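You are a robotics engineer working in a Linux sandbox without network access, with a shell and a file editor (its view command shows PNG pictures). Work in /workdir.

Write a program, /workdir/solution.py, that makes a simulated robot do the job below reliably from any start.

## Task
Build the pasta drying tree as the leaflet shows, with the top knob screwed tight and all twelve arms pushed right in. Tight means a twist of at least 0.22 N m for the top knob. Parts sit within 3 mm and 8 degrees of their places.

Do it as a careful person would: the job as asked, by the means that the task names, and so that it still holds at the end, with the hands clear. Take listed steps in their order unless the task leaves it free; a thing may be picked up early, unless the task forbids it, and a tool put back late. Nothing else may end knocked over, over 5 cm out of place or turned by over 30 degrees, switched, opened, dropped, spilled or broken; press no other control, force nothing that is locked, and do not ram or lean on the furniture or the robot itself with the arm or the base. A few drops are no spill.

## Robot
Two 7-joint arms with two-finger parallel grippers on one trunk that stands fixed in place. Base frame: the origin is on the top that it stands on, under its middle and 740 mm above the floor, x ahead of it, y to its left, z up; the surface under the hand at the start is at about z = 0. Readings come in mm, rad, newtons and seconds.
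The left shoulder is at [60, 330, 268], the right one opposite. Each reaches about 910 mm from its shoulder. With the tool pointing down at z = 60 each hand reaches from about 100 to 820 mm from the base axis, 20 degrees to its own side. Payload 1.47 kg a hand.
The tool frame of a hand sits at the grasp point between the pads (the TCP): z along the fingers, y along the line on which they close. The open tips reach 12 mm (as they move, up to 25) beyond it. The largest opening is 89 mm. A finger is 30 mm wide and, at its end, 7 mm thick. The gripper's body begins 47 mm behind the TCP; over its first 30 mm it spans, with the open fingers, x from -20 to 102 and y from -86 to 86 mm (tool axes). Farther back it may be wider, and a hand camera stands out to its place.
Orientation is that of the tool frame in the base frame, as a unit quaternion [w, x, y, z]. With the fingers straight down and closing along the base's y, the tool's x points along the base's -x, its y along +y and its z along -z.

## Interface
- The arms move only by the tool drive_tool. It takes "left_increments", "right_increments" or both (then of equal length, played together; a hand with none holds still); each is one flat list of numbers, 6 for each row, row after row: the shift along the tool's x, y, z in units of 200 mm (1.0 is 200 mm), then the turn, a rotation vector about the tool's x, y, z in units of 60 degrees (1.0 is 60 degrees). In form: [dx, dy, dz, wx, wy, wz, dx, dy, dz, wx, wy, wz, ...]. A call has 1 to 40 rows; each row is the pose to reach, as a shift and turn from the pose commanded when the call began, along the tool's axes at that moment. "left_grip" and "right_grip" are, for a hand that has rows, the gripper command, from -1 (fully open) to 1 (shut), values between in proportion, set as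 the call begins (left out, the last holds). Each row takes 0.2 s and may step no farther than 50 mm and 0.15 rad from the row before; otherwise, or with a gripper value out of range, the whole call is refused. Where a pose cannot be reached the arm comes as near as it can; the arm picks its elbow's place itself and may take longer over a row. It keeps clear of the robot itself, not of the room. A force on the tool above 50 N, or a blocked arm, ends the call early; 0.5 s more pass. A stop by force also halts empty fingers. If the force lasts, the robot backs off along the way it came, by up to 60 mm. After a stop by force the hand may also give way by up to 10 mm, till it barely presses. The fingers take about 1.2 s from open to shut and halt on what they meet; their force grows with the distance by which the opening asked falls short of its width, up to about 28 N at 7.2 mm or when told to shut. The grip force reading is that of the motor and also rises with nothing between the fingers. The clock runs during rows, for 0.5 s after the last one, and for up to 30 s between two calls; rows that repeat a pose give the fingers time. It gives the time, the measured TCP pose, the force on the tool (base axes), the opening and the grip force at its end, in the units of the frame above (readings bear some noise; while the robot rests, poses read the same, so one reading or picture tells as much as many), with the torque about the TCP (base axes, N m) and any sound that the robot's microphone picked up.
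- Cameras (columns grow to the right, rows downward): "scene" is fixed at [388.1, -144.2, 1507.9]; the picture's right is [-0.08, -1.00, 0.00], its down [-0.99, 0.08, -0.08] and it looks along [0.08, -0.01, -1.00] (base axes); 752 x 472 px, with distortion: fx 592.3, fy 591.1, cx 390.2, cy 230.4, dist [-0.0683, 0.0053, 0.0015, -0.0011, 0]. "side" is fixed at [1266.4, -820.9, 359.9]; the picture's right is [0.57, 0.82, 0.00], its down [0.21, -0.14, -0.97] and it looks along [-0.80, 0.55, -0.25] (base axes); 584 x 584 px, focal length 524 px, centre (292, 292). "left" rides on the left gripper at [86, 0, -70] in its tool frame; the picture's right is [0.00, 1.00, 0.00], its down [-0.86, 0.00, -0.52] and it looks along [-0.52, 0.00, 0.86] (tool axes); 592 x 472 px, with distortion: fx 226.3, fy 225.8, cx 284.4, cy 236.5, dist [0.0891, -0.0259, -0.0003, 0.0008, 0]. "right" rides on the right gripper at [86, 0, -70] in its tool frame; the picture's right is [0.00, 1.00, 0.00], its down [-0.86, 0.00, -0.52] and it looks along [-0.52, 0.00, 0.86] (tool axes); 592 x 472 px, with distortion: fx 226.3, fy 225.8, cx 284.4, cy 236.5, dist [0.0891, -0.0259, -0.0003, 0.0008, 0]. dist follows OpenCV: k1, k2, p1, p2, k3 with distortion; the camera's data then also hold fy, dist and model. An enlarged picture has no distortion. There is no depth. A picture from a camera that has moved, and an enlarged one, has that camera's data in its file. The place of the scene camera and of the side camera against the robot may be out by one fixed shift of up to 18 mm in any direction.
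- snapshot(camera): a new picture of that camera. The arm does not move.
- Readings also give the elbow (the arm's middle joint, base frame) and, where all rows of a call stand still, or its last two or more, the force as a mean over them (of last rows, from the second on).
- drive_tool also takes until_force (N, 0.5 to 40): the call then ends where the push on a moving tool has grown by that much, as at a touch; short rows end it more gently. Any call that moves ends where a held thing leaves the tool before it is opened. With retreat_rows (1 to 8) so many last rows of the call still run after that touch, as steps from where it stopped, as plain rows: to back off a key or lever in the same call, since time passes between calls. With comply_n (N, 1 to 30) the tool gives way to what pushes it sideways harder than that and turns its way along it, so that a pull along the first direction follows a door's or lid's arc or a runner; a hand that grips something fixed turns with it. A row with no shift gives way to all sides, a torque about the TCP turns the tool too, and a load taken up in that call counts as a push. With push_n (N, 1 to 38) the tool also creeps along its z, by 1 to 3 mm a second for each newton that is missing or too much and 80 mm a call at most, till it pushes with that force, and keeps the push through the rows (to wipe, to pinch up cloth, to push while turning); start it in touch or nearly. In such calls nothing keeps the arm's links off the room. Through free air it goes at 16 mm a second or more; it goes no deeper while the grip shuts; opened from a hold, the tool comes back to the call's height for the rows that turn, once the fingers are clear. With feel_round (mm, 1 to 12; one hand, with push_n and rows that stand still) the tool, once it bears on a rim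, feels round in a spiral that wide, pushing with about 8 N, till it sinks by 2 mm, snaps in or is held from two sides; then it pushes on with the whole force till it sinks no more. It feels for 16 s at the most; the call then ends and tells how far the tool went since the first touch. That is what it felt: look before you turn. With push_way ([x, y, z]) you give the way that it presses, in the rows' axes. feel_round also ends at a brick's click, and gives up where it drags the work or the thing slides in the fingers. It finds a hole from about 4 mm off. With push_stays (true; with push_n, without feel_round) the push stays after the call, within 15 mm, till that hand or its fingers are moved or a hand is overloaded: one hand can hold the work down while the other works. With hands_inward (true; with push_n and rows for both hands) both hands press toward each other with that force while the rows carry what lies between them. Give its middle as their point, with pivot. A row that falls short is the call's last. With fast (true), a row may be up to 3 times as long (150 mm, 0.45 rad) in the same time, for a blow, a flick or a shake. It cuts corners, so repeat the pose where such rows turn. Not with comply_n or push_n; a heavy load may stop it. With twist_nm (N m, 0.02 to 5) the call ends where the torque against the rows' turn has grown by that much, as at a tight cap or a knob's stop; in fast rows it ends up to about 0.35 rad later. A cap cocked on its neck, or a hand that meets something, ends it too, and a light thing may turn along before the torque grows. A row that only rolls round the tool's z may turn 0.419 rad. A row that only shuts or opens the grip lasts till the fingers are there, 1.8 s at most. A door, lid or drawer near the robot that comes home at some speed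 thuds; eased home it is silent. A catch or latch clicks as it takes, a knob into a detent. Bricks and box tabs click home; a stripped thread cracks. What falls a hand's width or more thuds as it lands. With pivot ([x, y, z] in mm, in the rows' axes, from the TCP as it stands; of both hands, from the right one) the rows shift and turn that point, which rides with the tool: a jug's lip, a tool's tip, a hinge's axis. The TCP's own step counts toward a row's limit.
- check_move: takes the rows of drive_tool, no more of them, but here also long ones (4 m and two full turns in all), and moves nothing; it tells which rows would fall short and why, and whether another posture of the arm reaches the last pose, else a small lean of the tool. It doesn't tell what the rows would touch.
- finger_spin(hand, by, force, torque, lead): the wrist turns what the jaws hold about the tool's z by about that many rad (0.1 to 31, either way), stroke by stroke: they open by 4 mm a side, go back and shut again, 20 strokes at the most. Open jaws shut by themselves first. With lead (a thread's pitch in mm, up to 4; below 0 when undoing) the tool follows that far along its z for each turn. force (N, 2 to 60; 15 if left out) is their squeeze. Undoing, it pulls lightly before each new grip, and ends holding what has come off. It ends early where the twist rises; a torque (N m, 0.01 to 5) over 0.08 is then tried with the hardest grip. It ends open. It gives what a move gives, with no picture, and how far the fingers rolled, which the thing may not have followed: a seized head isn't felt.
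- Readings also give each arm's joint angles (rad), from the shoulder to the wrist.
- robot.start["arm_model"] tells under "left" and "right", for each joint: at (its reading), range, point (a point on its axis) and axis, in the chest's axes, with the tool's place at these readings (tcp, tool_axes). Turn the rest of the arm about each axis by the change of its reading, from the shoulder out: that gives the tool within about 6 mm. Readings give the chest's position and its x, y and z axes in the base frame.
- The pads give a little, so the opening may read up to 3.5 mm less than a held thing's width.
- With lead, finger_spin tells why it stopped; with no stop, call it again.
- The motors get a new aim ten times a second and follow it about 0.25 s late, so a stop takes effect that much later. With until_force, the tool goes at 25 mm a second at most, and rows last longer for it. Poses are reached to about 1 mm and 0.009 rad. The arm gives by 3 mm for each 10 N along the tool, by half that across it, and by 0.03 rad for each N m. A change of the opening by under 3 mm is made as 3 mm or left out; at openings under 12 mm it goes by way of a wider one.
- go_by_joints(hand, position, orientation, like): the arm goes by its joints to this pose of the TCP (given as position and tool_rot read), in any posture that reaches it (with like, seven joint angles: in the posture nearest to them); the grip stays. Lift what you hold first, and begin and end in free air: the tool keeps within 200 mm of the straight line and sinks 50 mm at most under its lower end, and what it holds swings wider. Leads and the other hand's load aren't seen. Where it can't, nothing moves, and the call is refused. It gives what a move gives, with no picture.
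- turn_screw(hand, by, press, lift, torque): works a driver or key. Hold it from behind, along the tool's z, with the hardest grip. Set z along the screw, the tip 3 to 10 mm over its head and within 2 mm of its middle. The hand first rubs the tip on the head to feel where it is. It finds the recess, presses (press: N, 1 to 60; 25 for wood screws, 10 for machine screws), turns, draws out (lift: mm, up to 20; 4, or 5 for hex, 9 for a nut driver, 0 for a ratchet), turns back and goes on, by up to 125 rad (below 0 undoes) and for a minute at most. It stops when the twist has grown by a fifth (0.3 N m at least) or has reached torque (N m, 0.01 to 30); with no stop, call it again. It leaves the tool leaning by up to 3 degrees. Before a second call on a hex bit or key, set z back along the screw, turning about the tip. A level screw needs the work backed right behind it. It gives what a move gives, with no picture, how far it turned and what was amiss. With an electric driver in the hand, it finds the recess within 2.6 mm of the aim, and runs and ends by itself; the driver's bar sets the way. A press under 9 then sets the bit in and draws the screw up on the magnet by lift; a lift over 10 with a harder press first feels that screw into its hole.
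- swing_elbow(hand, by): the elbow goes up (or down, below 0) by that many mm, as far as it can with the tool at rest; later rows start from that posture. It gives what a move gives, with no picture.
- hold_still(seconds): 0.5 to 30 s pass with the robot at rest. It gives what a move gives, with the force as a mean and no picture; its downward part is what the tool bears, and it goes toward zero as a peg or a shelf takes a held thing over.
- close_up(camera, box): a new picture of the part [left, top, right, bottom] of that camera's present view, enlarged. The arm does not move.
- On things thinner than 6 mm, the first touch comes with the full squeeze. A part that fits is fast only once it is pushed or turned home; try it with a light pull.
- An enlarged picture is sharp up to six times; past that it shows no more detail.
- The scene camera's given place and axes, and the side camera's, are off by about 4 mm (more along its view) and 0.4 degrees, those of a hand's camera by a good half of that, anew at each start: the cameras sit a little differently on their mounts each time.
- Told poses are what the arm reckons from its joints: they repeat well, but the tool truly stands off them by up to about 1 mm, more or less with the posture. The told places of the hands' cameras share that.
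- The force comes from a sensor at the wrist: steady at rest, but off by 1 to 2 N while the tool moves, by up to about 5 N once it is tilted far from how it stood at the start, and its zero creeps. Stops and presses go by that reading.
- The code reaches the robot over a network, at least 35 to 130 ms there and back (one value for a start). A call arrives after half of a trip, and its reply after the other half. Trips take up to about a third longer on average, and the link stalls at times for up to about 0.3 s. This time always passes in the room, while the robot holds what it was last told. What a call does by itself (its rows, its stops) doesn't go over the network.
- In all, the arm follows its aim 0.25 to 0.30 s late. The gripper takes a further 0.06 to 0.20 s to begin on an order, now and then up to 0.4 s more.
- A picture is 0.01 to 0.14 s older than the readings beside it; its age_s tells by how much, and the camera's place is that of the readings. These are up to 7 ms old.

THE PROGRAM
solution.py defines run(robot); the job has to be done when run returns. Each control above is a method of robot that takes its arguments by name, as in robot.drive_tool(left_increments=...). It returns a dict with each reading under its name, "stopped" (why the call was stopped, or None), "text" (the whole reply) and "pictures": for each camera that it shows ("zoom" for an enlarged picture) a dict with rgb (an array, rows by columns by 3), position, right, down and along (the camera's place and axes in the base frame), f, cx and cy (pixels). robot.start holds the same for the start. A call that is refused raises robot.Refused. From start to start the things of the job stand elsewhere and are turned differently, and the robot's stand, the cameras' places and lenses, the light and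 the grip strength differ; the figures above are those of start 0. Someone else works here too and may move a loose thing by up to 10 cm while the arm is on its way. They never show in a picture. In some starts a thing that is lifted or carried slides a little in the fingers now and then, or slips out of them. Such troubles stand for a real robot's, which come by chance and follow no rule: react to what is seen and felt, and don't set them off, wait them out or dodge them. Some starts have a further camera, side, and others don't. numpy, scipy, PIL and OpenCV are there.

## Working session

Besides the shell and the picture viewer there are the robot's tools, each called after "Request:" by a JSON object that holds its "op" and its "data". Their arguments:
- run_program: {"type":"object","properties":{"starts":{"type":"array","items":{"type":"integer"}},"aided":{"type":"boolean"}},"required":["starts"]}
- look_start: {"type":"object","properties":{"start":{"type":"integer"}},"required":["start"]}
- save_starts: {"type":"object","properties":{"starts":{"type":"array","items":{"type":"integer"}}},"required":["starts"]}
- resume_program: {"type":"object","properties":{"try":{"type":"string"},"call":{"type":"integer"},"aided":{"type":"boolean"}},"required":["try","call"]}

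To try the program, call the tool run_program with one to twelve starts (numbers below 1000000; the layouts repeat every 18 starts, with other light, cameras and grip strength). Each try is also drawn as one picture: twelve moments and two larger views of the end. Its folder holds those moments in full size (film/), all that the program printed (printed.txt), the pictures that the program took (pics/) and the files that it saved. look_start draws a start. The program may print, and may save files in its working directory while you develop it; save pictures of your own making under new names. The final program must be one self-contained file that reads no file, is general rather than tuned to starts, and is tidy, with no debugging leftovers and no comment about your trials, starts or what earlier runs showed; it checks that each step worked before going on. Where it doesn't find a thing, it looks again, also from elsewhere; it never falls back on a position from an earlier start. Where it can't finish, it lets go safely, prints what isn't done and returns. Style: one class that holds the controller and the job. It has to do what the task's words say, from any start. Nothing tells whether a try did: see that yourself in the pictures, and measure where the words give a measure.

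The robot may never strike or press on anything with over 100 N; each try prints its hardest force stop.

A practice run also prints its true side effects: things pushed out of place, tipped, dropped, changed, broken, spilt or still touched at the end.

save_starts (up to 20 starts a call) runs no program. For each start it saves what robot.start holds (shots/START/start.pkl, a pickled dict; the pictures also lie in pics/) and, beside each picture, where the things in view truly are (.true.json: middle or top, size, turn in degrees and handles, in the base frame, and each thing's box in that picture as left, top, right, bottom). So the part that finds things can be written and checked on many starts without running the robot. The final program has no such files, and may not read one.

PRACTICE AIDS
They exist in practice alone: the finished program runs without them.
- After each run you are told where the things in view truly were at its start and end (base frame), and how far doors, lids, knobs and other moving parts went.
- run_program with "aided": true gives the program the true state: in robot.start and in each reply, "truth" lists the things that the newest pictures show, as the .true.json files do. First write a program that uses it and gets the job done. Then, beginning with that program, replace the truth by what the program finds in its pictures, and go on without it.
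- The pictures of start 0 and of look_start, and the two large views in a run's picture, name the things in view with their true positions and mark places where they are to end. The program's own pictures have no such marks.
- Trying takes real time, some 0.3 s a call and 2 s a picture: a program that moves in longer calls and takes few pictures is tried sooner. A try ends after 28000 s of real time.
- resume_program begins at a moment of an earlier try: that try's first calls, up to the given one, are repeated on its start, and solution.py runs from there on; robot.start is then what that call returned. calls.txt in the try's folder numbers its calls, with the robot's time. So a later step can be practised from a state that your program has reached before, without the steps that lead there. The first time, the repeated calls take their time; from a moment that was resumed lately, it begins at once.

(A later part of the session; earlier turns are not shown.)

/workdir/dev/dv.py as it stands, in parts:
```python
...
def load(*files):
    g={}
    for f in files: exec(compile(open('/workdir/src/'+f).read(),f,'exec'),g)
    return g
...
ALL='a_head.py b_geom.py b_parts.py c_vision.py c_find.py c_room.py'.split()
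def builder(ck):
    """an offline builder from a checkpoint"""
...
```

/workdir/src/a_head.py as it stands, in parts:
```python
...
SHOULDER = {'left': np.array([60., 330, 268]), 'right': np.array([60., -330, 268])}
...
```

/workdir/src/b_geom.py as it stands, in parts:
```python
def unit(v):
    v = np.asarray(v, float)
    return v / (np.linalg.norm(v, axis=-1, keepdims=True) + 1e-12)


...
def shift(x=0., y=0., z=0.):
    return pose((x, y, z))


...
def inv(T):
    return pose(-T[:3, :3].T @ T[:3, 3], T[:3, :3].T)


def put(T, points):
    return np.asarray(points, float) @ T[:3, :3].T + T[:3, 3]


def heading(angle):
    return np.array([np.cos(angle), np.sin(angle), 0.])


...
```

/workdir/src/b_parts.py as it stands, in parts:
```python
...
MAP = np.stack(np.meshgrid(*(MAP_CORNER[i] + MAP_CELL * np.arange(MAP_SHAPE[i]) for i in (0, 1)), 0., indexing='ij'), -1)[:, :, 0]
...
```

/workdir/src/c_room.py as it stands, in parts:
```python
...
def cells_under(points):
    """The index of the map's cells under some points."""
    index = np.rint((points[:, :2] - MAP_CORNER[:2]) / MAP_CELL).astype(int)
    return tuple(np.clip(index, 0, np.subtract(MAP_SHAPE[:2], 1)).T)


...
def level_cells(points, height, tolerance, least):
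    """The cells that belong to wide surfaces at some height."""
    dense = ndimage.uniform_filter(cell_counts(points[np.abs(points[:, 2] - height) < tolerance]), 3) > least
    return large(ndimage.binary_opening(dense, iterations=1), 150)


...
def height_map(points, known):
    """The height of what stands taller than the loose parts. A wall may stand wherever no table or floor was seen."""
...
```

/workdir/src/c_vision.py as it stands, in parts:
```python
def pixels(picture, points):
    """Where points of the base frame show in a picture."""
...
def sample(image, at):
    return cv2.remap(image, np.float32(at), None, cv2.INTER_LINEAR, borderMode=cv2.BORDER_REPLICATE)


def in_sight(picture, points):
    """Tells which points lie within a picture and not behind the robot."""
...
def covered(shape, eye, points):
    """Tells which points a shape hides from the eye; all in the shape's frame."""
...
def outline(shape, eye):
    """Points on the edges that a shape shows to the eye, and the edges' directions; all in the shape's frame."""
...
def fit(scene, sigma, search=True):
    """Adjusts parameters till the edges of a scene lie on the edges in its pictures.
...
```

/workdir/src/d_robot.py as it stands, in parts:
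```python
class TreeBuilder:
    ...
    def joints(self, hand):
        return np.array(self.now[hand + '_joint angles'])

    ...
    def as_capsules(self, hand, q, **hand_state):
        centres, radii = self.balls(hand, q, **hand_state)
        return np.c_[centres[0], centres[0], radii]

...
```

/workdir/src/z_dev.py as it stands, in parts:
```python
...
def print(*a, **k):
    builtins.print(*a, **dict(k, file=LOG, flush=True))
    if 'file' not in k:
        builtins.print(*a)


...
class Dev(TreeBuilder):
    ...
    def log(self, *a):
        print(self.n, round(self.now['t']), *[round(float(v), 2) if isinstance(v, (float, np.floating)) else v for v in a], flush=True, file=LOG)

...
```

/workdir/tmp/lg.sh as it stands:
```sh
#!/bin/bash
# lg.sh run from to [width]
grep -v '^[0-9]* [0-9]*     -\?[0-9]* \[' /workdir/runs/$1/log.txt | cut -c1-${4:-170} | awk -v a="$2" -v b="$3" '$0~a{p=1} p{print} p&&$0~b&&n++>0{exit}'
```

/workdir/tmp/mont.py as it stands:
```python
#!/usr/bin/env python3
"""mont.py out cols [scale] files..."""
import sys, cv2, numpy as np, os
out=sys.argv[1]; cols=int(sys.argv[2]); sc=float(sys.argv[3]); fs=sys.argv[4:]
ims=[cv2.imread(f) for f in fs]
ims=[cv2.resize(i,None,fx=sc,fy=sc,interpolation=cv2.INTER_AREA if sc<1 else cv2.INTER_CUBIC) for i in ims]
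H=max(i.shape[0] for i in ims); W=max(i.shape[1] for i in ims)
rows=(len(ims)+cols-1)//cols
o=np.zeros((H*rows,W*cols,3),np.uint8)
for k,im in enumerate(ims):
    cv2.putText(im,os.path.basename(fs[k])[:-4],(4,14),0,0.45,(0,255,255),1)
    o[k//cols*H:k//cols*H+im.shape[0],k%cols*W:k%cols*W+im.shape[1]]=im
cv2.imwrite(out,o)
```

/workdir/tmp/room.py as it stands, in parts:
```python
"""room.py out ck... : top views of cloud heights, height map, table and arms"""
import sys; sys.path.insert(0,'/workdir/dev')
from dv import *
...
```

View /workdir/tmp/m.png

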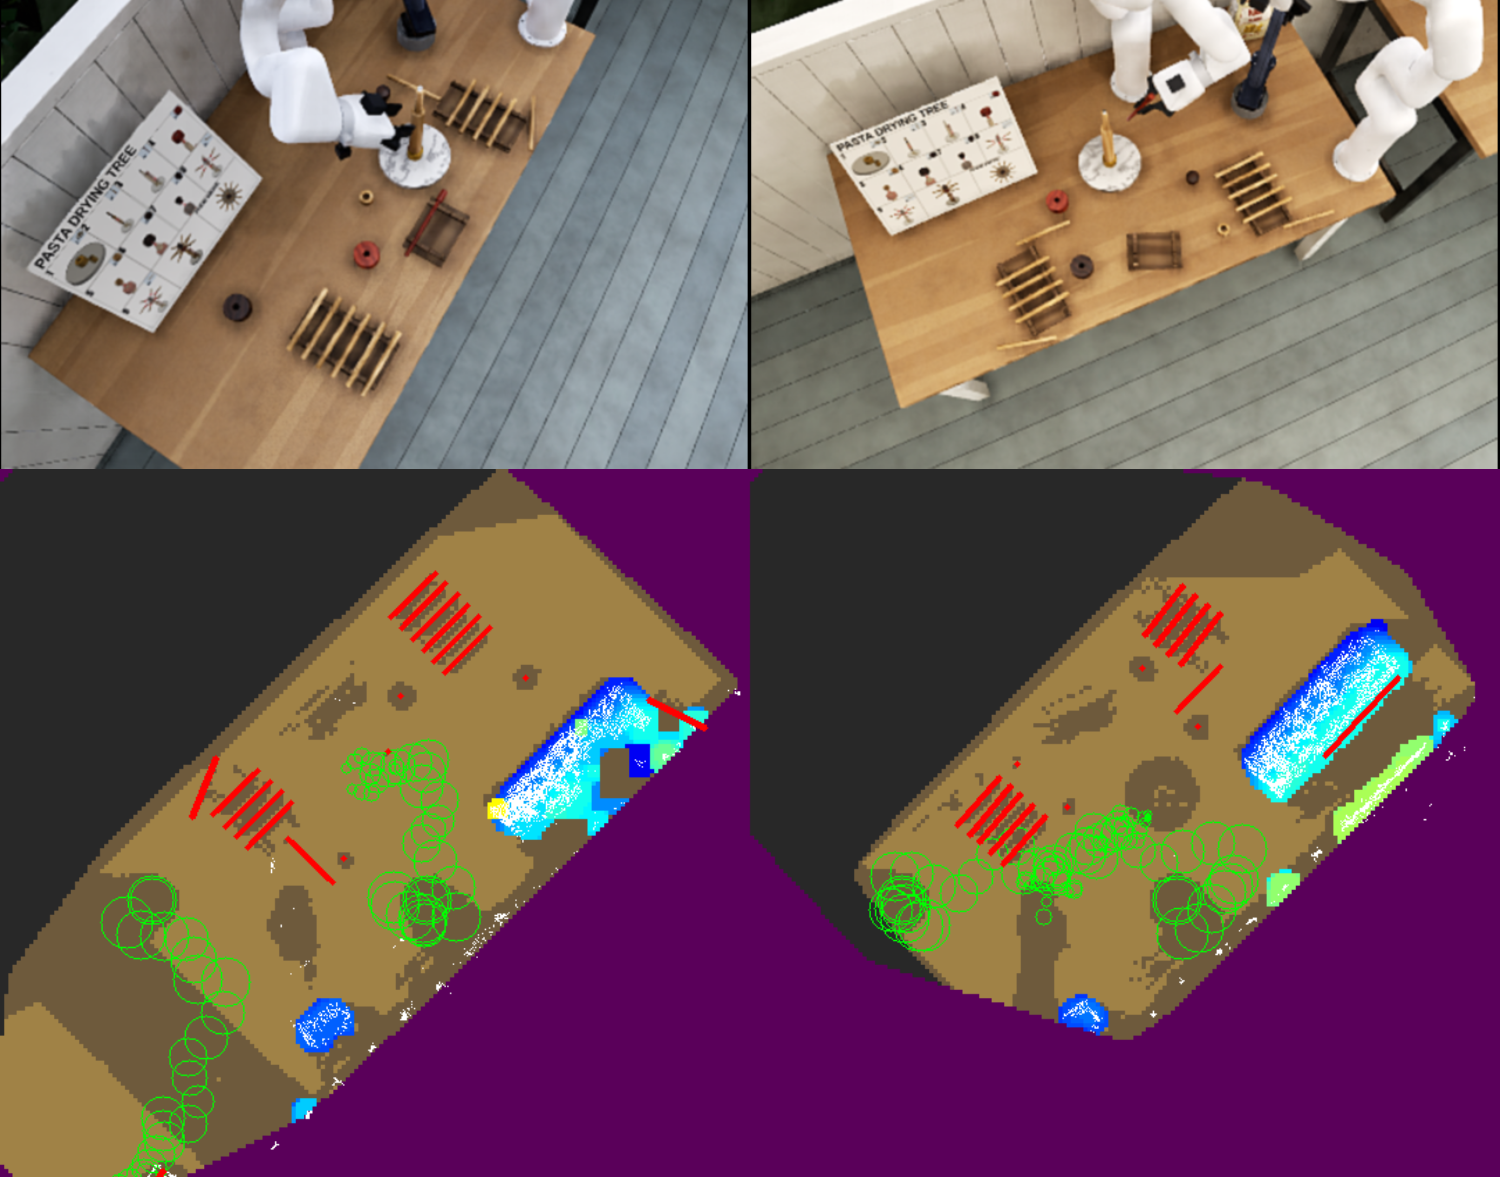

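```bash
cd /workdir; tmp/lg.sh 017_start43 'fit the cherry' 'Could not fit the knob' | head -50; echo;  tmp/lg.sh 017_start46 'fit the knob' 'xxx' | head -24; cat > tmp/wall.py <<'EOF'
import sys; sys.path.insert(0,'/workdir/dev')
from dv import *
ims=[]
for s in (36,37,39,40,41,42,43,44,46):
    ck=sorted(glob.glob(f'/workdir/runs/017_start{s}/ck*'))[1]; b,G=builder(ck); P=b.cloud
    T=P[(np.abs(P[:,2])<8)&(P[:,0]>-150)]
    best=min((np.percentile((T-G.SHOULDER['right'])@G.heading(a),99.7),a) for a in np.radians(np.arange(-180,-80,.5)))
    n=G.heading(best[1]); d=(P-G.SHOULDER['right'])@n
    im=np.zeros((400,260,3),np.uint8); ok=(d>-120)&(d<399)&(P[:,2]>-50)&(P[:,2]<749)
    im[(375-P[ok,2]/2).astype(int).clip(0,399),((d[ok]+120)/2).astype(int)]=255
    cv2.circle(im,(60,375-134),31,(0,255,0)); cv2.line(im,(int(60+best[0]/2),0),(int(60+best[0]/2),399),(0,0,255)); cv2.putText(im,f'{s} {best[0]:.0f} {np.degrees(best[1]):.0f}',(5,15),0,.5,(0,255,255)); ims.append(im)
cv2.imwrite('/workdir/tmp/r.png',np.vstack([np.hstack(ims[:5]),np.hstack(ims[5:]+[ims[0]*0])]))
EOF
python3 tmp/wall.py
```

```text
88 127 == fit the cherry cpu 25 real 168
88 127 fetch cherry [('right', 1.9)]
91 131 measure cherry [ 430.55 -461.55   14.  ] [-28.49   0.  ] [0.68] False True
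94 138 take right cherry [ 0.08  0.23 -0.3 ] 0.0
Could not fit the cherry: the right hand did not get hold of the cherry
96 141 == fit the cherry cpu 26 real 176
96 141 glance [ 430. -460.    0.] right 0.82
103 148   found [('cherry', 0.91), ('walnut', 0.82), ('arm', 0.89), ('arm', 0.99), ('arm', 0.93), ('arm', 0.84), ('arm', 0.85), ('arm', 0.77)]
103 148 fetch cherry [('right', 6.0)]
108 156 measure cherry [ 335.74 -446.37   14.  ] [-29.87   0.  ] [0.63] False True
111 163 take right cherry [ 0.05 -0.16  0.1 ] 57.2
117 171   hold right cherry [ 0.39  0.08 -0.22] [-0.04  0.12  1.46] [0.6] [ 0.44  0.08 -0.57] [0.   0.75 3.29] [0.68]
117 171   locate right [ 0.39 -0.13  0.03] [0.19 0.12 0.48] [0.82 0.68]
121 180 seat cherry -78.77 0.23 [ 0.2 -0.1  0. ]
123 184 == fit the spacer cpu 29 real 216
123 184 fetch spacer [('left', inf), ('right', 3.0)]
130 193 measure spacer [251.65 -83.43  10.  ] [-0.26  0.  ] [0.68] False True
133 200 take right spacer [ 0.05 -0.22  0.  ] 32.0
141 211   hold right spacer [ 0.56  0.11 -0.58] [-0.03 -0.03 -0.  ] [1.] [ 1.07  0.1  -1.02] [-0.05 -0.16 -0.  ] [0.99]
141 211   locate right [0.76 0.46 0.09] [-0.39 -0.09  0.16] [0.84 1.  ]
145 219 seat spacer -56.41 0.59 [-0.5 -0.3  4.5]
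147 223 == fit the walnut cpu 29 real 252
147 223 fetch walnut [('right', 1.3)]
151 227 measure walnut [ 550.84 -280.41   14.  ] [21.83  0.  ] [0.75] False True
154 234 take right walnut [ 0.61 -0.11 -0.9 ] 58.0
159 239   hold right walnut [ 0.14  0.16 -0.12] [-0.08  0.11  1.26] [0.72] [ 0.14  0.12 -0.36] [-0.11  0.66  6.4 ] [0.76]
159 239   locate right [-0.28  0.25  0.13] [-0.41 -0.17 -0.48] [0.83 0.72]
163 245   ! drive_tool stopped in row 11 (right hand): the force on the tool changed by as much as was asked
163 245 seat walnut -12.92 24.08 [0.4 0.  0.4]
169 252   ! drive_tool stopped in row 6 (right hand): the force on the tool changed by as much as was asked
169 252 seat walnut -37.22 -0.22 [ 0.3 -0.2  0.4]
171 256 == fit the knob cpu 30 real 288
171 256 fetch knob [('left', inf), ('right', 3.3)]
180 268 measure knob [135.57 -95.08  15.  ] [-0.06  0.  ] [0.71] False True
183 275 take right knob [-0.28  0.17  0.  ] 35.6
192 288   hold right knob [ 0.07  0.05 -0.17] [-0.01  0.02 -0.  ] [0.63] [ 2.44  0.03 -3.95] [ 0.02  0.25 -0.  ] [0.78]
192 288   locate right [-0.25 -0.12  0.36] [-0.01 -0.16  0.01] [0.84 0.78]
196 293   ! drive_tool stopped in row 3 (right hand): the force on the tool changed by as much as was asked
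196 293 seat knob 4.08 5.58 [0.  0.  0.2]
205 302   hold right knob [ 0.02  0.03 -0.  ] [0.01 0.04 0.  ] [0.74] [ 0.15  0.05 -0.45] [0.01 0.69 0.  ] [0.75]
205 302   locate right [ 0.44 -0.06  0.36] [ 0.01 -0.24  0.01] [0.84 0.74]
209 307   ! drive_tool stopped in row 4 (right hand): the force on the tool changed by as much as was asked
209 307 seat knob 3.66 5.16 [ 0.1 -0.1 -0.3]
219 317   hold right knob [0.06 0.01 0.07] [-0.    0.03  0.  ] [0.82] [ 0.04  0.02 -0.11] [-0.01  1.02  0.  ] [0.79]
219 317   locate right [ 6.66 -6.43  0.11] [-0.21  0.14  0.01] [0.47 0.82]
223 323   ! drive_tool stopped in row 3 (right hand): the force on the tool changed by as much as was asked
223 323 seat knob 9.09 10.59 [ 0.4  0.1 -0.1]
242 341   hold right knob [-0.16  0.09 -0.1 ] [-0.02 -0.01  0.  ] [0.52] [ 8.82  0.54 -1.43] [-0.1   3.35 -0.  ] [0.48]
242 341   locate right [ 3.29  5.9  -0.01] [-0.11 -0.61  0.01] [0.4  0.54]
Could not fit the knob: the tree does not look as it should

188 308 == fit the knob cpu 52 real 353
188 308 fetch knob [('left', inf), ('right', 8.6)]
200 337 measure knob [  62.28 -111.53   15.  ] [-0.2  0. ] [0.66] False True
203 343 take right knob [ 0.02  0.09 -0.1 ] 35.7
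212 356   hold right knob [ 0.21  0.09 -0.02] [-0.01  0.03 -0.  ] [0.51] [ 3.88  0.02 -5.57] [ 0.01  0.25 -0.  ] [0.87]
212 356   locate right [-0.65 -0.19  0.51] [-0.   -0.15 -0.  ] [0.86 0.87]
216 362   ! drive_tool stopped in row 4 (right hand): the force on the tool changed by as much as was asked
216 362 seat knob 5.15 6.65 [-0.5 -0.8  0.8]
226 372   hold right knob [-0.01  0.01  0.03] [0.01 0.03 0.  ] [0.89] [-0.13  0.01 -0.02] [0.   0.88 0.  ] [0.89]
226 372   locate right [-0.11 -0.01  0.43] [ 0.09 -0.08 -0.  ] [0.86 0.89]
230 378   ! drive_tool stopped in row 4 (right hand): the force on the tool changed by as much as was asked
230 378 seat knob 5.22 6.72 [-0.6 -0.6  1.2]
241 390   hold right knob [ 0.09 -0.01 -0.06] [0.01 0.04 0.  ] [0.79] [-0.33  0.   -0.08] [-0.02  1.77  0.  ] [0.9]
241 390   locate right [0.02 0.   0.49] [ 0.02 -0.12 -0.  ] [0.84 0.9 ]
245 395   ! drive_tool stopped in row 3 (right hand): the force on the tool changed by as much as was asked
245 395 seat knob 5.03 6.53 [-0.5 -0.7  0.6]
256 407   hold right knob [-0.08  0.    0.09] [0.   0.03 0.  ] [0.91] [-0.24 -0.01  0.07] [-0.    0.83  0.  ] [0.9]
256 407   locate right [0.17 0.13 0.43] [ 0.01 -0.09 -0.  ] [0.87 0.91]
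260 412   ! drive_tool stopped in row 3 (right hand): the force on the tool changed by as much as was asked
260 412 seat knob 3.91 5.41 [-0.4 -0.5 -1.4]
Could not fit the knob: the knob does not go in
269 423 == fit the knob cpu 63 real 503
272 425   hold right knob [ 0.01 -0.05  0.34] [0.02 0.03 0.  ] [0.93] [-0.1  -0.04  0.36] [0.   0.62 0.  ] [0.93]
272 425   locate right [10.26  3.    0.03] [ 0.05 -0.36  0.  ] [0.36 0.93]
```

View /workdir/tmp/r.png

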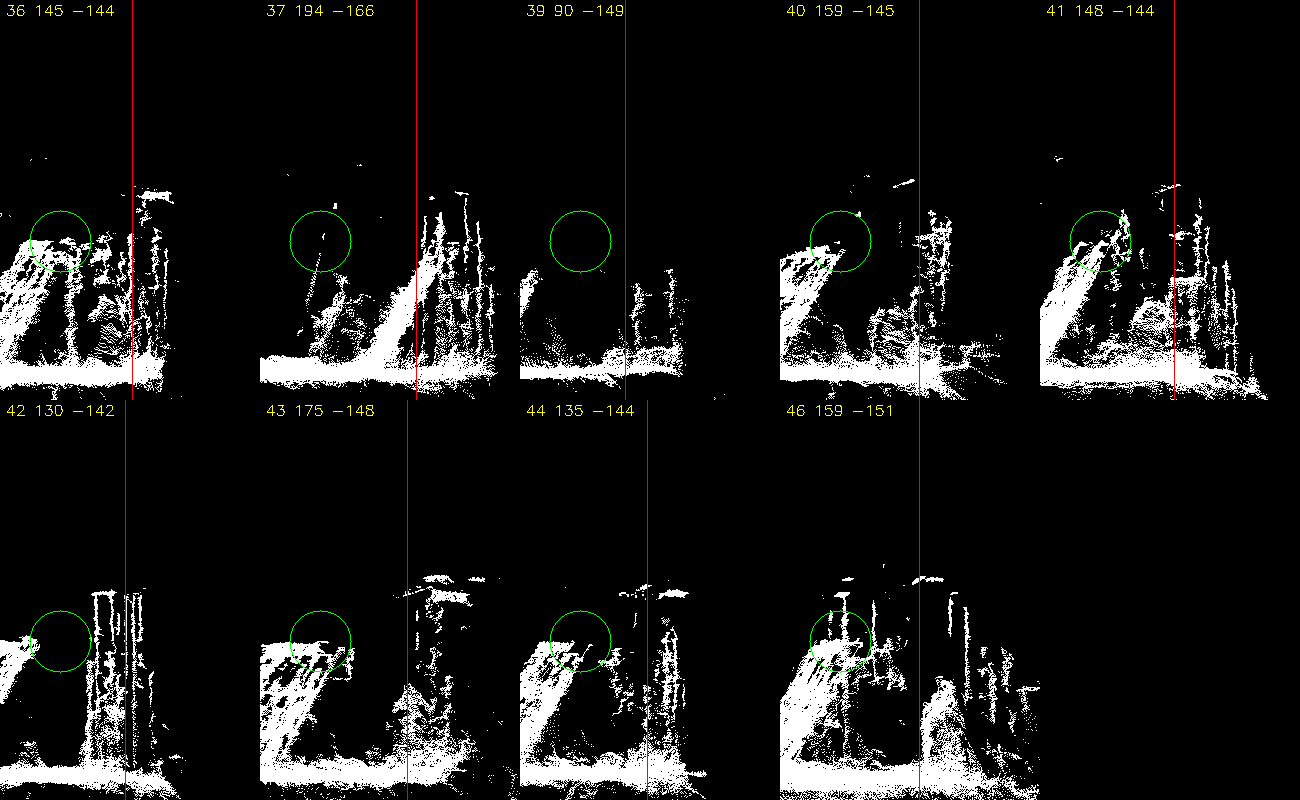

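```bash
cd /workdir; grep -h "go_by_joints\|leant" runs/017_start42/log.txt | cut -c1-260 | head -4; cat > tmp/wall.py <<'EOF'
import sys; sys.path.insert(0,'/workdir/dev')
from dv import *
ims=[]
for s in (36,37,39,40,41,42,43,44,46):
    ck=sorted(glob.glob(f'/workdir/runs/017_start{s}/ck*'))[-1]; b,G=builder(ck); P=b.cloud; S=G.SHOULDER['right']
    # table's front edge gives the direction
    T=G.MAP[G.level_cells(P,0,12,1)]; T=T[T[:,0]>-150]
    w,a=min((np.ptp(np.percentile(T@G.heading(a),[.3,99.7])),a) for a in np.radians(np.arange(-180,-80,.25)))
    W=P[(P[:,2]>280)&(P[:,2]<420)&((P-S)@G.heading(a)>60)]
    n=G.heading(a); d=(P-S)@n
    H=G.height_map(b.cloud,b.known); line=S+np.arange(0,300,2.)[:,None]*n; edge=np.argmax(H[G.cells_under(line)]>1000)*2
    im=np.zeros((300,260,3),np.uint8); ok=(d>-120)&(d<399)&(P[:,2]>-50)&(P[:,2]<549)
    im[(275-P[ok,2]/2).astype(int).clip(0,299),((d[ok]+120)/2).astype(int)]=255
    for ckk in sorted(glob.glob(f'/workdir/runs/017_start{s}/ck*'))[-3:] if s==42 else [ck]:
        bb,_=builder(ckk)
        for c in bb.as_capsules('right',bb.joints('right'))[:12]: cv2.circle(im,(int(60+(c[:3]-S)@n/2),int(275-c[2]/2)),int(c[6]/2),(0,255,0))
        if s==42: print(bb.joints('right'))
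    cv2.line(im,(int(60+edge/2),0),(int(60+edge/2),399),(0,0,255)); cv2.putText(im,f'{s} {edge:.0f} {np.degrees(a):.0f} w{w:.0f}',(5,15),0,.5,(0,255,255)); ims.append(im)
cv2.imwrite('/workdir/tmp/r.png',np.vstack([np.hstack(ims[:5]),np.hstack(ims[5:]+[ims[0]*0])]))
EOF
python3 tmp/wall.py
```

```text
71 103   ! go_by_joints the right upper arm leant on something, up to 496 N | hardest press of base, trunk or arm so far: 493 N | stops so far: 1 | stopped (right hand): the arm was blocked (upper arm on something outside)
72 104   ! drive_tool the right upper arm leant on something, up to 84 N | hardest press of base, trunk or arm so far: 493 N | stops so far: 1
73 106   ! go_by_joints the right upper arm leant on something, up to 296 N | hardest press of base, trunk or arm so far: 493 N | stops so far: 2 | stopped (right hand): the arm was blocked
74 108   ! drive_tool the right upper arm leant on something, up to 9 N | hardest press of base, trunk or arm so far: 493 N | stops so far: 2
[ 1.74 -0.71 -0.47  2.84 -0.84  1.83 -0.62]
[ 1.75 -0.64 -0.21  2.9  -0.78  1.78 -0.59]
[ 1.72 -0.69 -0.33  2.87 -0.83  1.8  -0.58]
```

View /workdir/tmp/r.png

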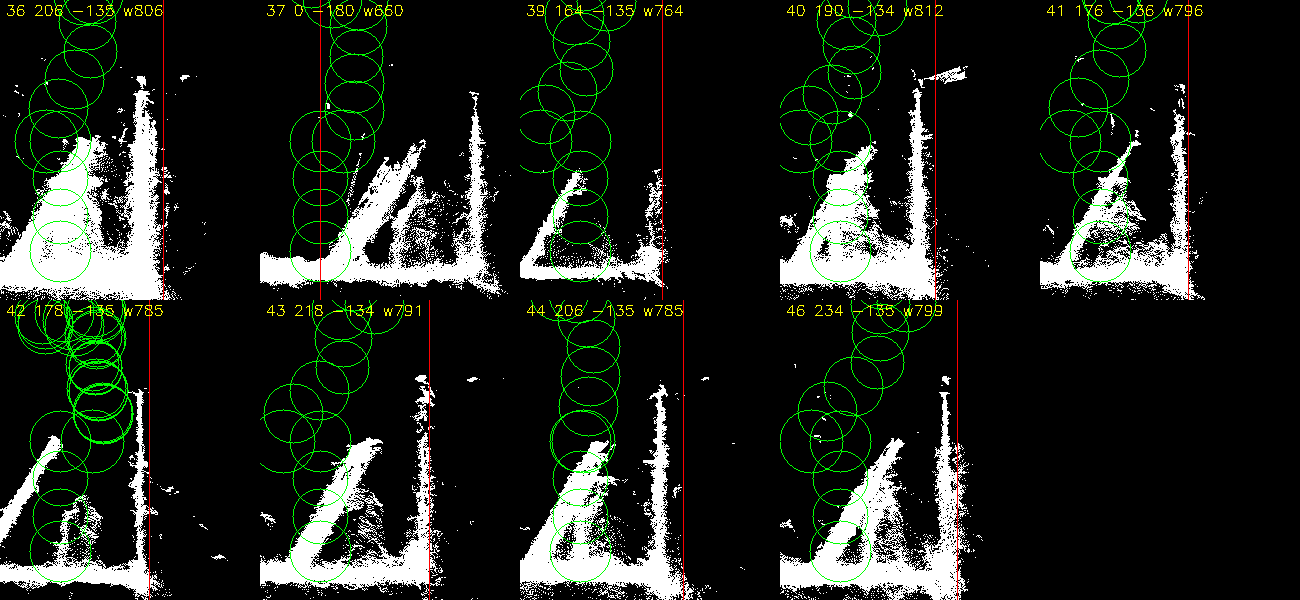

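```bash
cd /workdir; cat >> dev/dv.py <<'EOF'
def dumps(pattern):
    for f in sorted(glob.glob('/workdir/runs/'+pattern)):
        p=pickle.load(open(f,'rb')); p['file']=f; p['log']=np.log(cv2.GaussianBlur(p['rgb'].astype(np.float32),(0,0),.7)+25)
        import os
        e=f.replace('/pic','/ent'); p['ent']=pickle.load(open(e,'rb')) if os.path.exists(e) else None
        yield p
EOF
python3 - <<'EOF'
import sys; sys.path.insert(0,'/workdir/dev')
from dv import *
for p in dumps('017_start46/pic0*.pkl'):
    print(p['file'][-11:],p['by'],p['held'] and p['held'][0],len(p['truth'] or []),end=' | ')
print(p['truth'][:2])
EOF
python3 tmp/mont.py tmp/m.png 3 1 runs/017_start46/fit0200* $(ls runs/017_start46/fit0212* | tail -1) runs/017_start43/fit0130* $(ls runs/017_start43/fit0141*|head -1) runs/017_start43/fit0151* $(ls runs/017_start43/fit0159*|tail -1)
```

```text
pic0015.pkl glance None 16 | pic0020.pkl glance None 16 | pic0026.pkl glance None 16 | pic0035.pkl glance None 16 | pic0043.pkl glance None 16 | pic0054.pkl glance None 16 | pic0061.pkl glance None 16 | pic0069.pkl glance None 16 | pic0076.pkl glance None 16 | pic0081.pkl glance None 16 | pic0087.pkl measure None 16 | pic0097.pkl check_hold post 16 | pic0106.pkl drop_post None 16 | pic0112.pkl measure None 16 | pic0123.pkl check_hold wand 16 | pic0133.pkl measure None 16 | pic0142.pkl check_hold cherry 16 | pic0153.pkl measure None 16 | pic0163.pkl check_hold spacer 16 | pic0173.pkl measure None 16 | pic0182.pkl check_hold walnut 16 | pic0200.pkl measure None 16 | pic0212.pkl check_hold knob 16 | pic0226.pkl check_hold knob 16 | pic0241.pkl check_hold knob 16 | pic0256.pkl check_hold knob 16 | pic0272.pkl check_hold knob 16 | pic0275.pkl check_hold knob 16 | pic0278.pkl check_hold knob 16 | pic0281.pkl check_hold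 knob 16 | pic0284.pkl check_hold knob 16 | pic0287.pkl check_hold knob 16 | [{'name': 'marble foot', 'centre': [350.0, -289.0, 22.0], 'size': [170.0, 170.0, 44.0], 'yaw': -84.0, 'tilt': 0, 'foot_top_z': [0.0, 44.0]}, {'name': 'beech post', 'centre': [349.0, -293.0, 218.0], 'size': [28.0, 28.0, 275.0], 'yaw': 73.0, 'tilt': 0, 'foot_top_z': [80.0, 355.0]}]
```

View /workdir/tmp/m.png

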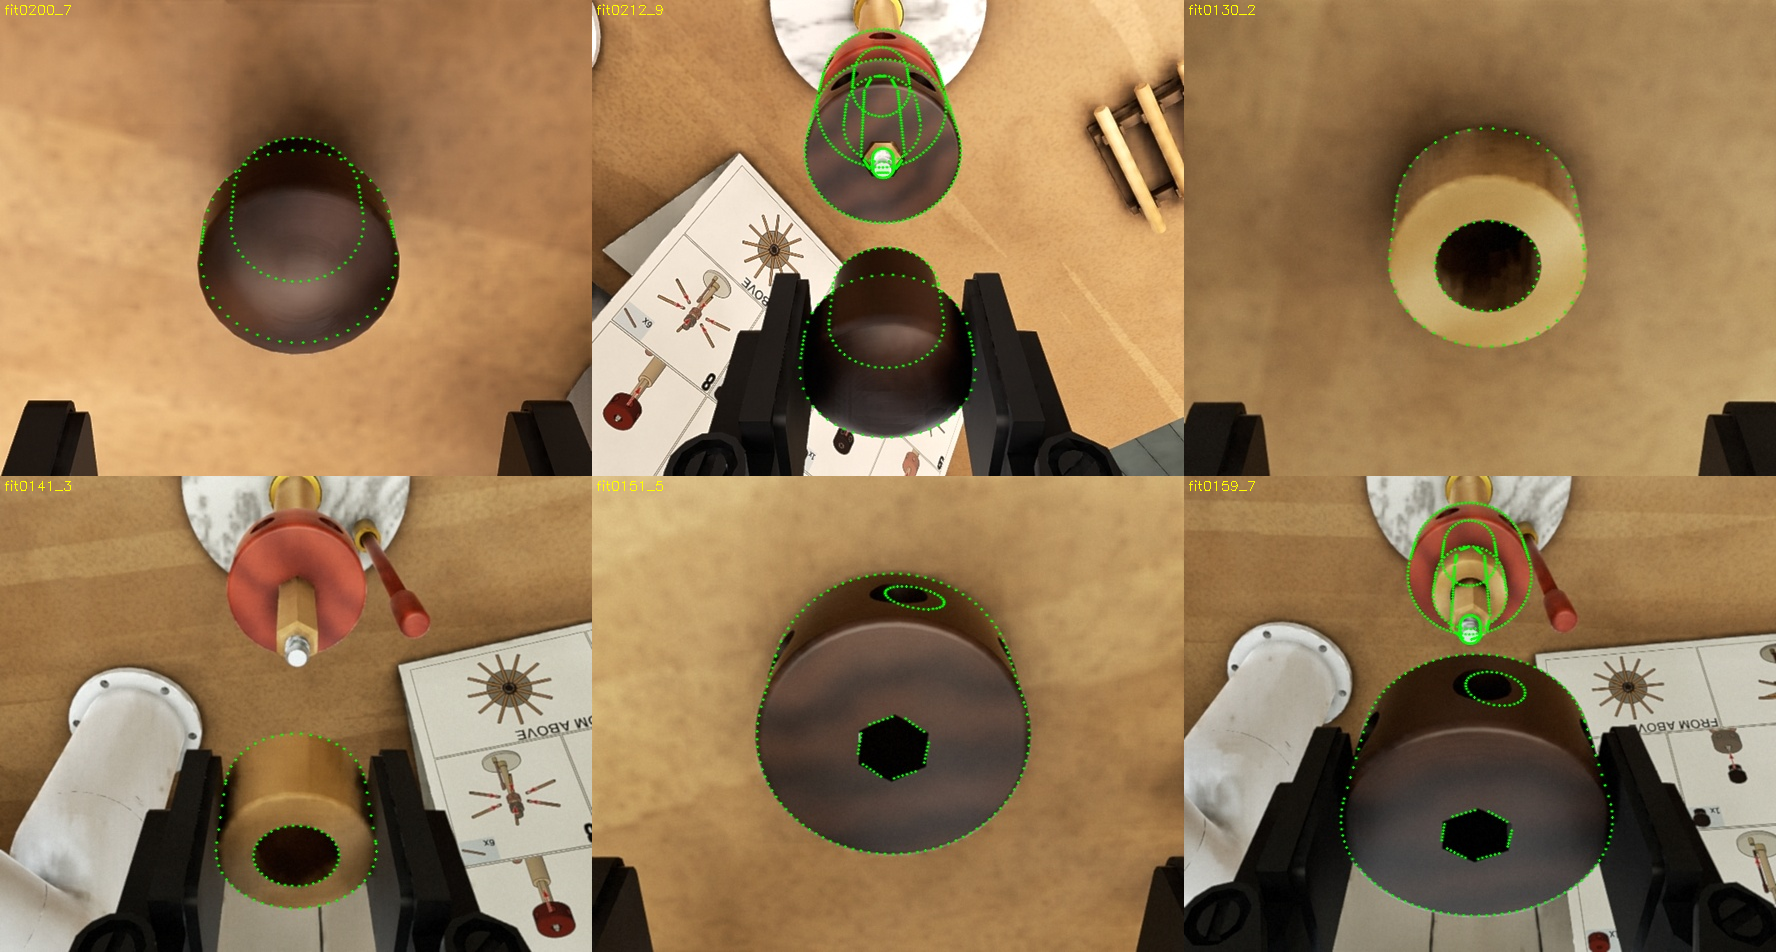

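```bash
cd /workdir; cat > dev/shape.py <<'EOF'
import sys; sys.path.insert(0,'/workdir/dev')
from dv import *
from types import SimpleNamespace as NS
from scipy import ndimage, optimize
g=load(*ALL); G=NS(**g)
def gaps(shape,T,p,others=()):
    eye=p['eye'][:3,3]; pts,al=G.outline(shape,G.put(G.inv(T),eye)); ok=G.in_sight(p,G.put(T,pts))&~G.covered(shape,G.put(G.inv(T),eye),pts)
    pts,al=pts[ok],al[ok]
    if len(pts)<5: return np.full(5,9.),pts
    at=G.pixels(p,G.put(T,pts)); t=G.unit(G.pixels(p,G.put(T,pts+.1*al))-at); n=t[:,::-1]*[1,-1]; st=np.arange(-9,9.1,.5)
    pr=sum(G.sample(p['log'],(at+a*t)[:,None]+n[:,None]*st[:,None]) for a in(-2,0,2))/3
    c,s=(np.linalg.norm(ndimage.gaussian_filter1d(q,2,axis=1,order=1,mode='nearest'),axis=2) for q in (pr,np.exp(pr)))
    j=np.argmax((s*np.exp(-.5*(st/4)**2))[:,1:-1],1)+1; r=np.arange(len(j))
    for _ in range(4): j=np.clip(j+np.sign(s[r,j+1]-s[r,j-1]).astype(int)*(np.maximum(s[r,j+1],s[r,j-1])>s[r,j]),1,len(st)-2)
    a,b,d=s[r,j-1],s[r,j],s[r,j+1]; gp=st[j]+.5*np.clip(.5*(a-d)/np.minimum(a-2*b+d,-1e-9),-.5,.5)
    return np.where(c[r,j]*2>.012,gp,9),pts
def cost(gp): return np.mean(gp**2/(gp**2+1.5**2))
def show(items,out,cols=4,scale=.8):
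    ims=[]
    for shape,T,p in items:
        im=p['rgb'][...,::-1].copy(); gp,pts=gaps(shape,T,p)
        for u,e in zip(G.pixels(p,G.put(T,pts)),gp): cv2.circle(im,(int(u[0]*8),int(u[1]*8)),8,(0,255,0) if abs(e)<1.5 else (255,0,255),-1,cv2.LINE_AA,3)
        ims.append(cv2.resize(im,(int(592*scale),int(472*scale))))
    ims+=[ims[0]*0]*(-len(ims)%cols); cv2.imwrite(out,np.vstack([np.hstack(ims[i:i+cols]) for i in range(0,len(ims),cols)]))
def views(name,pattern='017_*/pic0*.pkl'):
    """(pose, picture, movable dofs) for table views and first hand views"""
    out=[]; last=None
    for p in dumps(pattern):
        if p['by']=='measure' and p['ent'] and p['ent'][0][0]['solids']==OLD[name]: out.append([p['ent'][0][1],p]); last=p['file'][:-11]
        elif p['by']=='check_hold' and p['held'][0]==name and last==p['file'][:-11]: out.append([p['tool']@p['held'][1],p]); last=None
    return out
OLD=dict(foot=[(0, 18, 85, 1, False), (18, 44, 18.8, 1, False)],post=[(0, 25, 7.85, 1.5, True), (25, 190.5, 14, .7, False), (190.5, 265, 7, 1.2, True),(265, 275, 3.8, 1, False)],wand=[(0, 149, 5, 1, False), (149, 180, 8, 2, False)],
 cherry=[(0, 28, 28.6, 1, False)],spacer=[(0, 20, 15.8, .7, False)],knob=[(0, 13, 12.7, .5, False), (13, 30, 17.6, 5, False)],arm=[(0, 150, 6, 1, False)])
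def tune(make,v0,step,V,move,rounds=3,fev=150):
    v0=np.array(v0,float); step=np.array(step,float); v=v0.copy()
    for r in range(rounds):
        for it in V:
            T,p=it[:2]; m,sg=move(T,p); sh=make(v,p)
            x,_=G.fit(lambda x:[(sh,m(x),p)],sg,r==0); it[0]=m(x)
        f=lambda u: np.mean([cost(gaps(make(v+u*step,p),T,p)[0]) for T,p in V])
        res=optimize.minimize(f,np.zeros(len(v)),method='Nelder-Mead',options=dict(initial_simplex=np.vstack([np.zeros(len(v)),np.eye(len(v))]),maxfev=fev))
        v=v+res.x*step; print(r,round(f(0*v),3),v,flush=True)
    return v
EOF
cat > tmp/t2.py <<'EOF'
import sys; sys.path.insert(0,'/workdir/dev')
from shape import *
V=views('knob'); print(len(V),[p['by'] for T,p in V])
make=lambda v,p: dict(solids=[(0,v[0],v[1],v[2],False),(v[3],v[4],v[5],min(v[6],(v[4]-v[3])/2),False)])
move=lambda T,p:((lambda x:G.shift(x[0],x[1],0)@T),[2,2])
v=tune(make,[14,13,.7,11,32,18,9],[1,.4,.3,1.5,1,.4,1],V,move,6,200)
show([(make(v,p),T,p) for T,p in V[:8]],'/workdir/tmp/m.png')
EOF
time python3 tmp/t2.py
```

```text
8 ['measure', 'check_hold', 'measure', 'check_hold', 'measure', 'check_hold', 'measure', 'check_hold']
0 0.463 [15.61 12.93  0.42 11.24 31.96 18.07  8.98]
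1 0.442 [15.49 12.95  0.44 11.42 31.66 18.2   8.84]
2 0.386 [15.64 12.89  0.35 12.05 31.14 18.39  8.39]
3 0.369 [15.94 12.9   0.31 12.18 30.97 18.37  8.1 ]
4 0.368 [16.   12.9   0.31 12.18 30.95 18.38  8.12]
5 0.368 [16.42 12.9   0.31 12.18 30.95 18.38  8.12]
real	0m15.693s
user	0m15.490s
sys	0m0.292s
```

View /workdir/tmp/m.png

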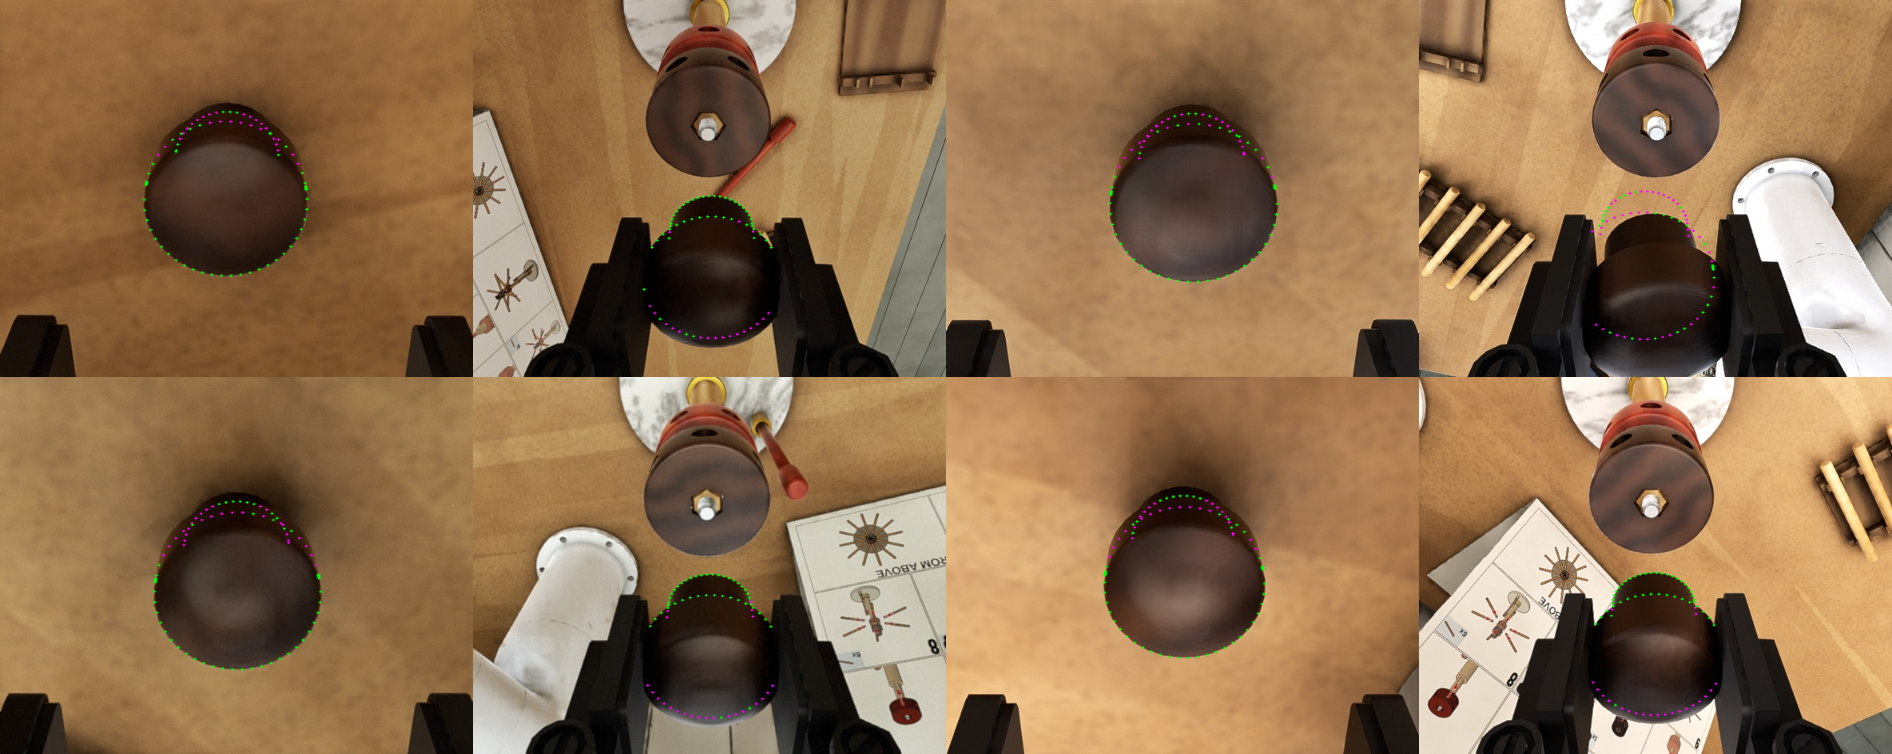

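```bash
cd /workdir; tmp/lg.sh 017_start40 'fit the knob' xxx 150 | head -30; cat > tmp/t2.py <<'EOF'
import sys; sys.path.insert(0,'/workdir/dev')
from shape import *
V=views('knob'); del V[3]
make=lambda v,p: dict(solids=[(0,v[0],v[1],.5,False),(v[0],v[3]-v[5],v[4],v[2],False),(v[3]-2*v[5]-1,v[3],v[4],v[5],False)])
move=lambda T,p:((lambda x:G.shift(x[0],x[1],0)@T),[2,2])
for v0 in ([10,13,1.5,34,18,10],[12,13,3,33,18,8],[11,13,2,36,18,12]):
  W=[list(x) for x in V]; v=tune(make,v0,[1,.4,.6,1,.3,1.5],W,move,4,200)
  if v0[0]==10: show([(make(v,p),T,p) for T,p in W[:4]],'/workdir/tmp/m.png')
EOF
time python3 tmp/t2.py
```

```text
259 396 == fit the knob cpu 65 real 446
259 396 fetch knob [('left', inf), ('right', 9.5)]
267 407 measure knob [ 159.43 -239.18   15.  ] [-0.05  0.  ] [0.7] False True
270 414 take right knob [-0.58  0.23  0.4 ] 35.3
280 429   hold right knob [-0.11  0.06  0.04] [-0.01  0.01  0.  ] [0.28] [-6.33 -0.31  0.22] [ 0.03 -2.3   0.  ] [0.51]
280 429   locate right [0.07 0.09 0.47] [-0.04  0.44 -0.  ] [0.92 0.52]
284 434 seat knob -3.27 -1.77 [ 0.3 -0.3 -0.4]
284 434 == screw the knob tight cpu 67 real 482
285 437 stroke 0 [ 353.6 -281.7  326.8] [-1.11 -1.08  0.72  2.28  0.63  1.73  1.83] [ 0.3  0.  -0.3] -0.01 35.0 None
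289 447 stroke 1 [ 354.1 -281.1  329. ] [-1.03 -1.02  0.7   2.28  0.59  1.68  1.6 ] [-1.   1.   6.6] 0.03 35.7 None
293 458 stroke 2 [ 353.3 -281.6  325.8] [-1.02 -1.01  0.7   2.29  0.58  1.68  1.6 ] [-0.5  1.   0. ] 0.03 35.3 None
297 469 stroke 3 [ 353.9 -280.9  325.2] [-1.02 -1.01  0.71  2.28  0.58  1.68  1.59] [-1.1  1.3  2.2] 0.04 35.3 None
301 480 stroke 4 [ 354.3 -281.7  324.4] [-1.02 -1.01  0.71  2.29  0.58  1.67  1.6 ] [-1.3  1.7  2.8] 0.04 35.3 None
305 491 stroke 5 [ 353.7 -281.6  323.6] [-1.01 -1.01  0.7   2.29  0.58  1.67  1.61] [-1.2  1.5  2.2] 0.07 35.3 None
309 502 stroke 6 [ 354.2 -281.2  322.9] [-1.01 -1.    0.71  2.29  0.58  1.66  1.61] [-1.3  1.4  2.5] 0.02 35.3 None
313 514 stroke 7 [ 354.4 -281.1  321.9] [-1.   -1.    0.7   2.29  0.58  1.66  1.59] [-1.1  1.9  1.6] 0.03 35.3 None
317 522   ! drive_tool stopped in row 6 (right hand): the torque grew by the amount asked
317 522 stroke 8 [ 353.  -282.   320.8] [-0.25 -0.7   0.31  2.35  0.17  1.43 -0.64] [-1.7  0.4 -0.2] -0.13 35.3 stopped in row 6 (right hand): the tor
318 523     0.08 -0.63 320.8
319 525     0.14 -0.62 320.8
320 526     0.15 -0.6 320.9
321 527     0.18 -0.58 320.9
322 528     0.2 -0.56 320.9
323 530     0.21 -0.55 320.9
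324 531     0.23 -0.53 320.7
325 532     0.25 -0.51 320.6
326 534     0.27 -0.5 320.6
327 535     0.27 -0.48 320.6
328 536     0.29 -0.46 320.7
329 537     0.3 -0.45 320.6
0 0.498 [11.16 12.94  1.01 34.86 18.12  9.23]
1 0.369 [12.38 12.95  0.28 34.7  18.25  9.1 ]
2 0.34 [12.58 12.95  0.17 34.66 18.29  9.22]
3 0.338 [12.5  12.93  0.16 34.73 18.29  9.29]
0 0.435 [12.08 13.01  3.   33.66 18.05  7.12]
1 0.432 [12.19 12.99  3.05 33.66 18.05  7.19]
2 0.431 [12.27 13.    2.89 33.72 18.03  7.24]
3 0.431 [12.27 13.    2.89 33.72 18.03  7.24]
0 0.436 [12.91 12.97  2.54 35.88 18.06 11.67]
1 0.427 [13.28 13.01  2.14 35.95 18.05 11.56]
2 0.428 [13.28 12.99  2.19 36.1  18.06 11.76]
3 0.424 [13.28 12.96  2.14 36.   18.03 11.56]
real	0m34.007s
user	0m34.088s
sys	0m0.093s
```

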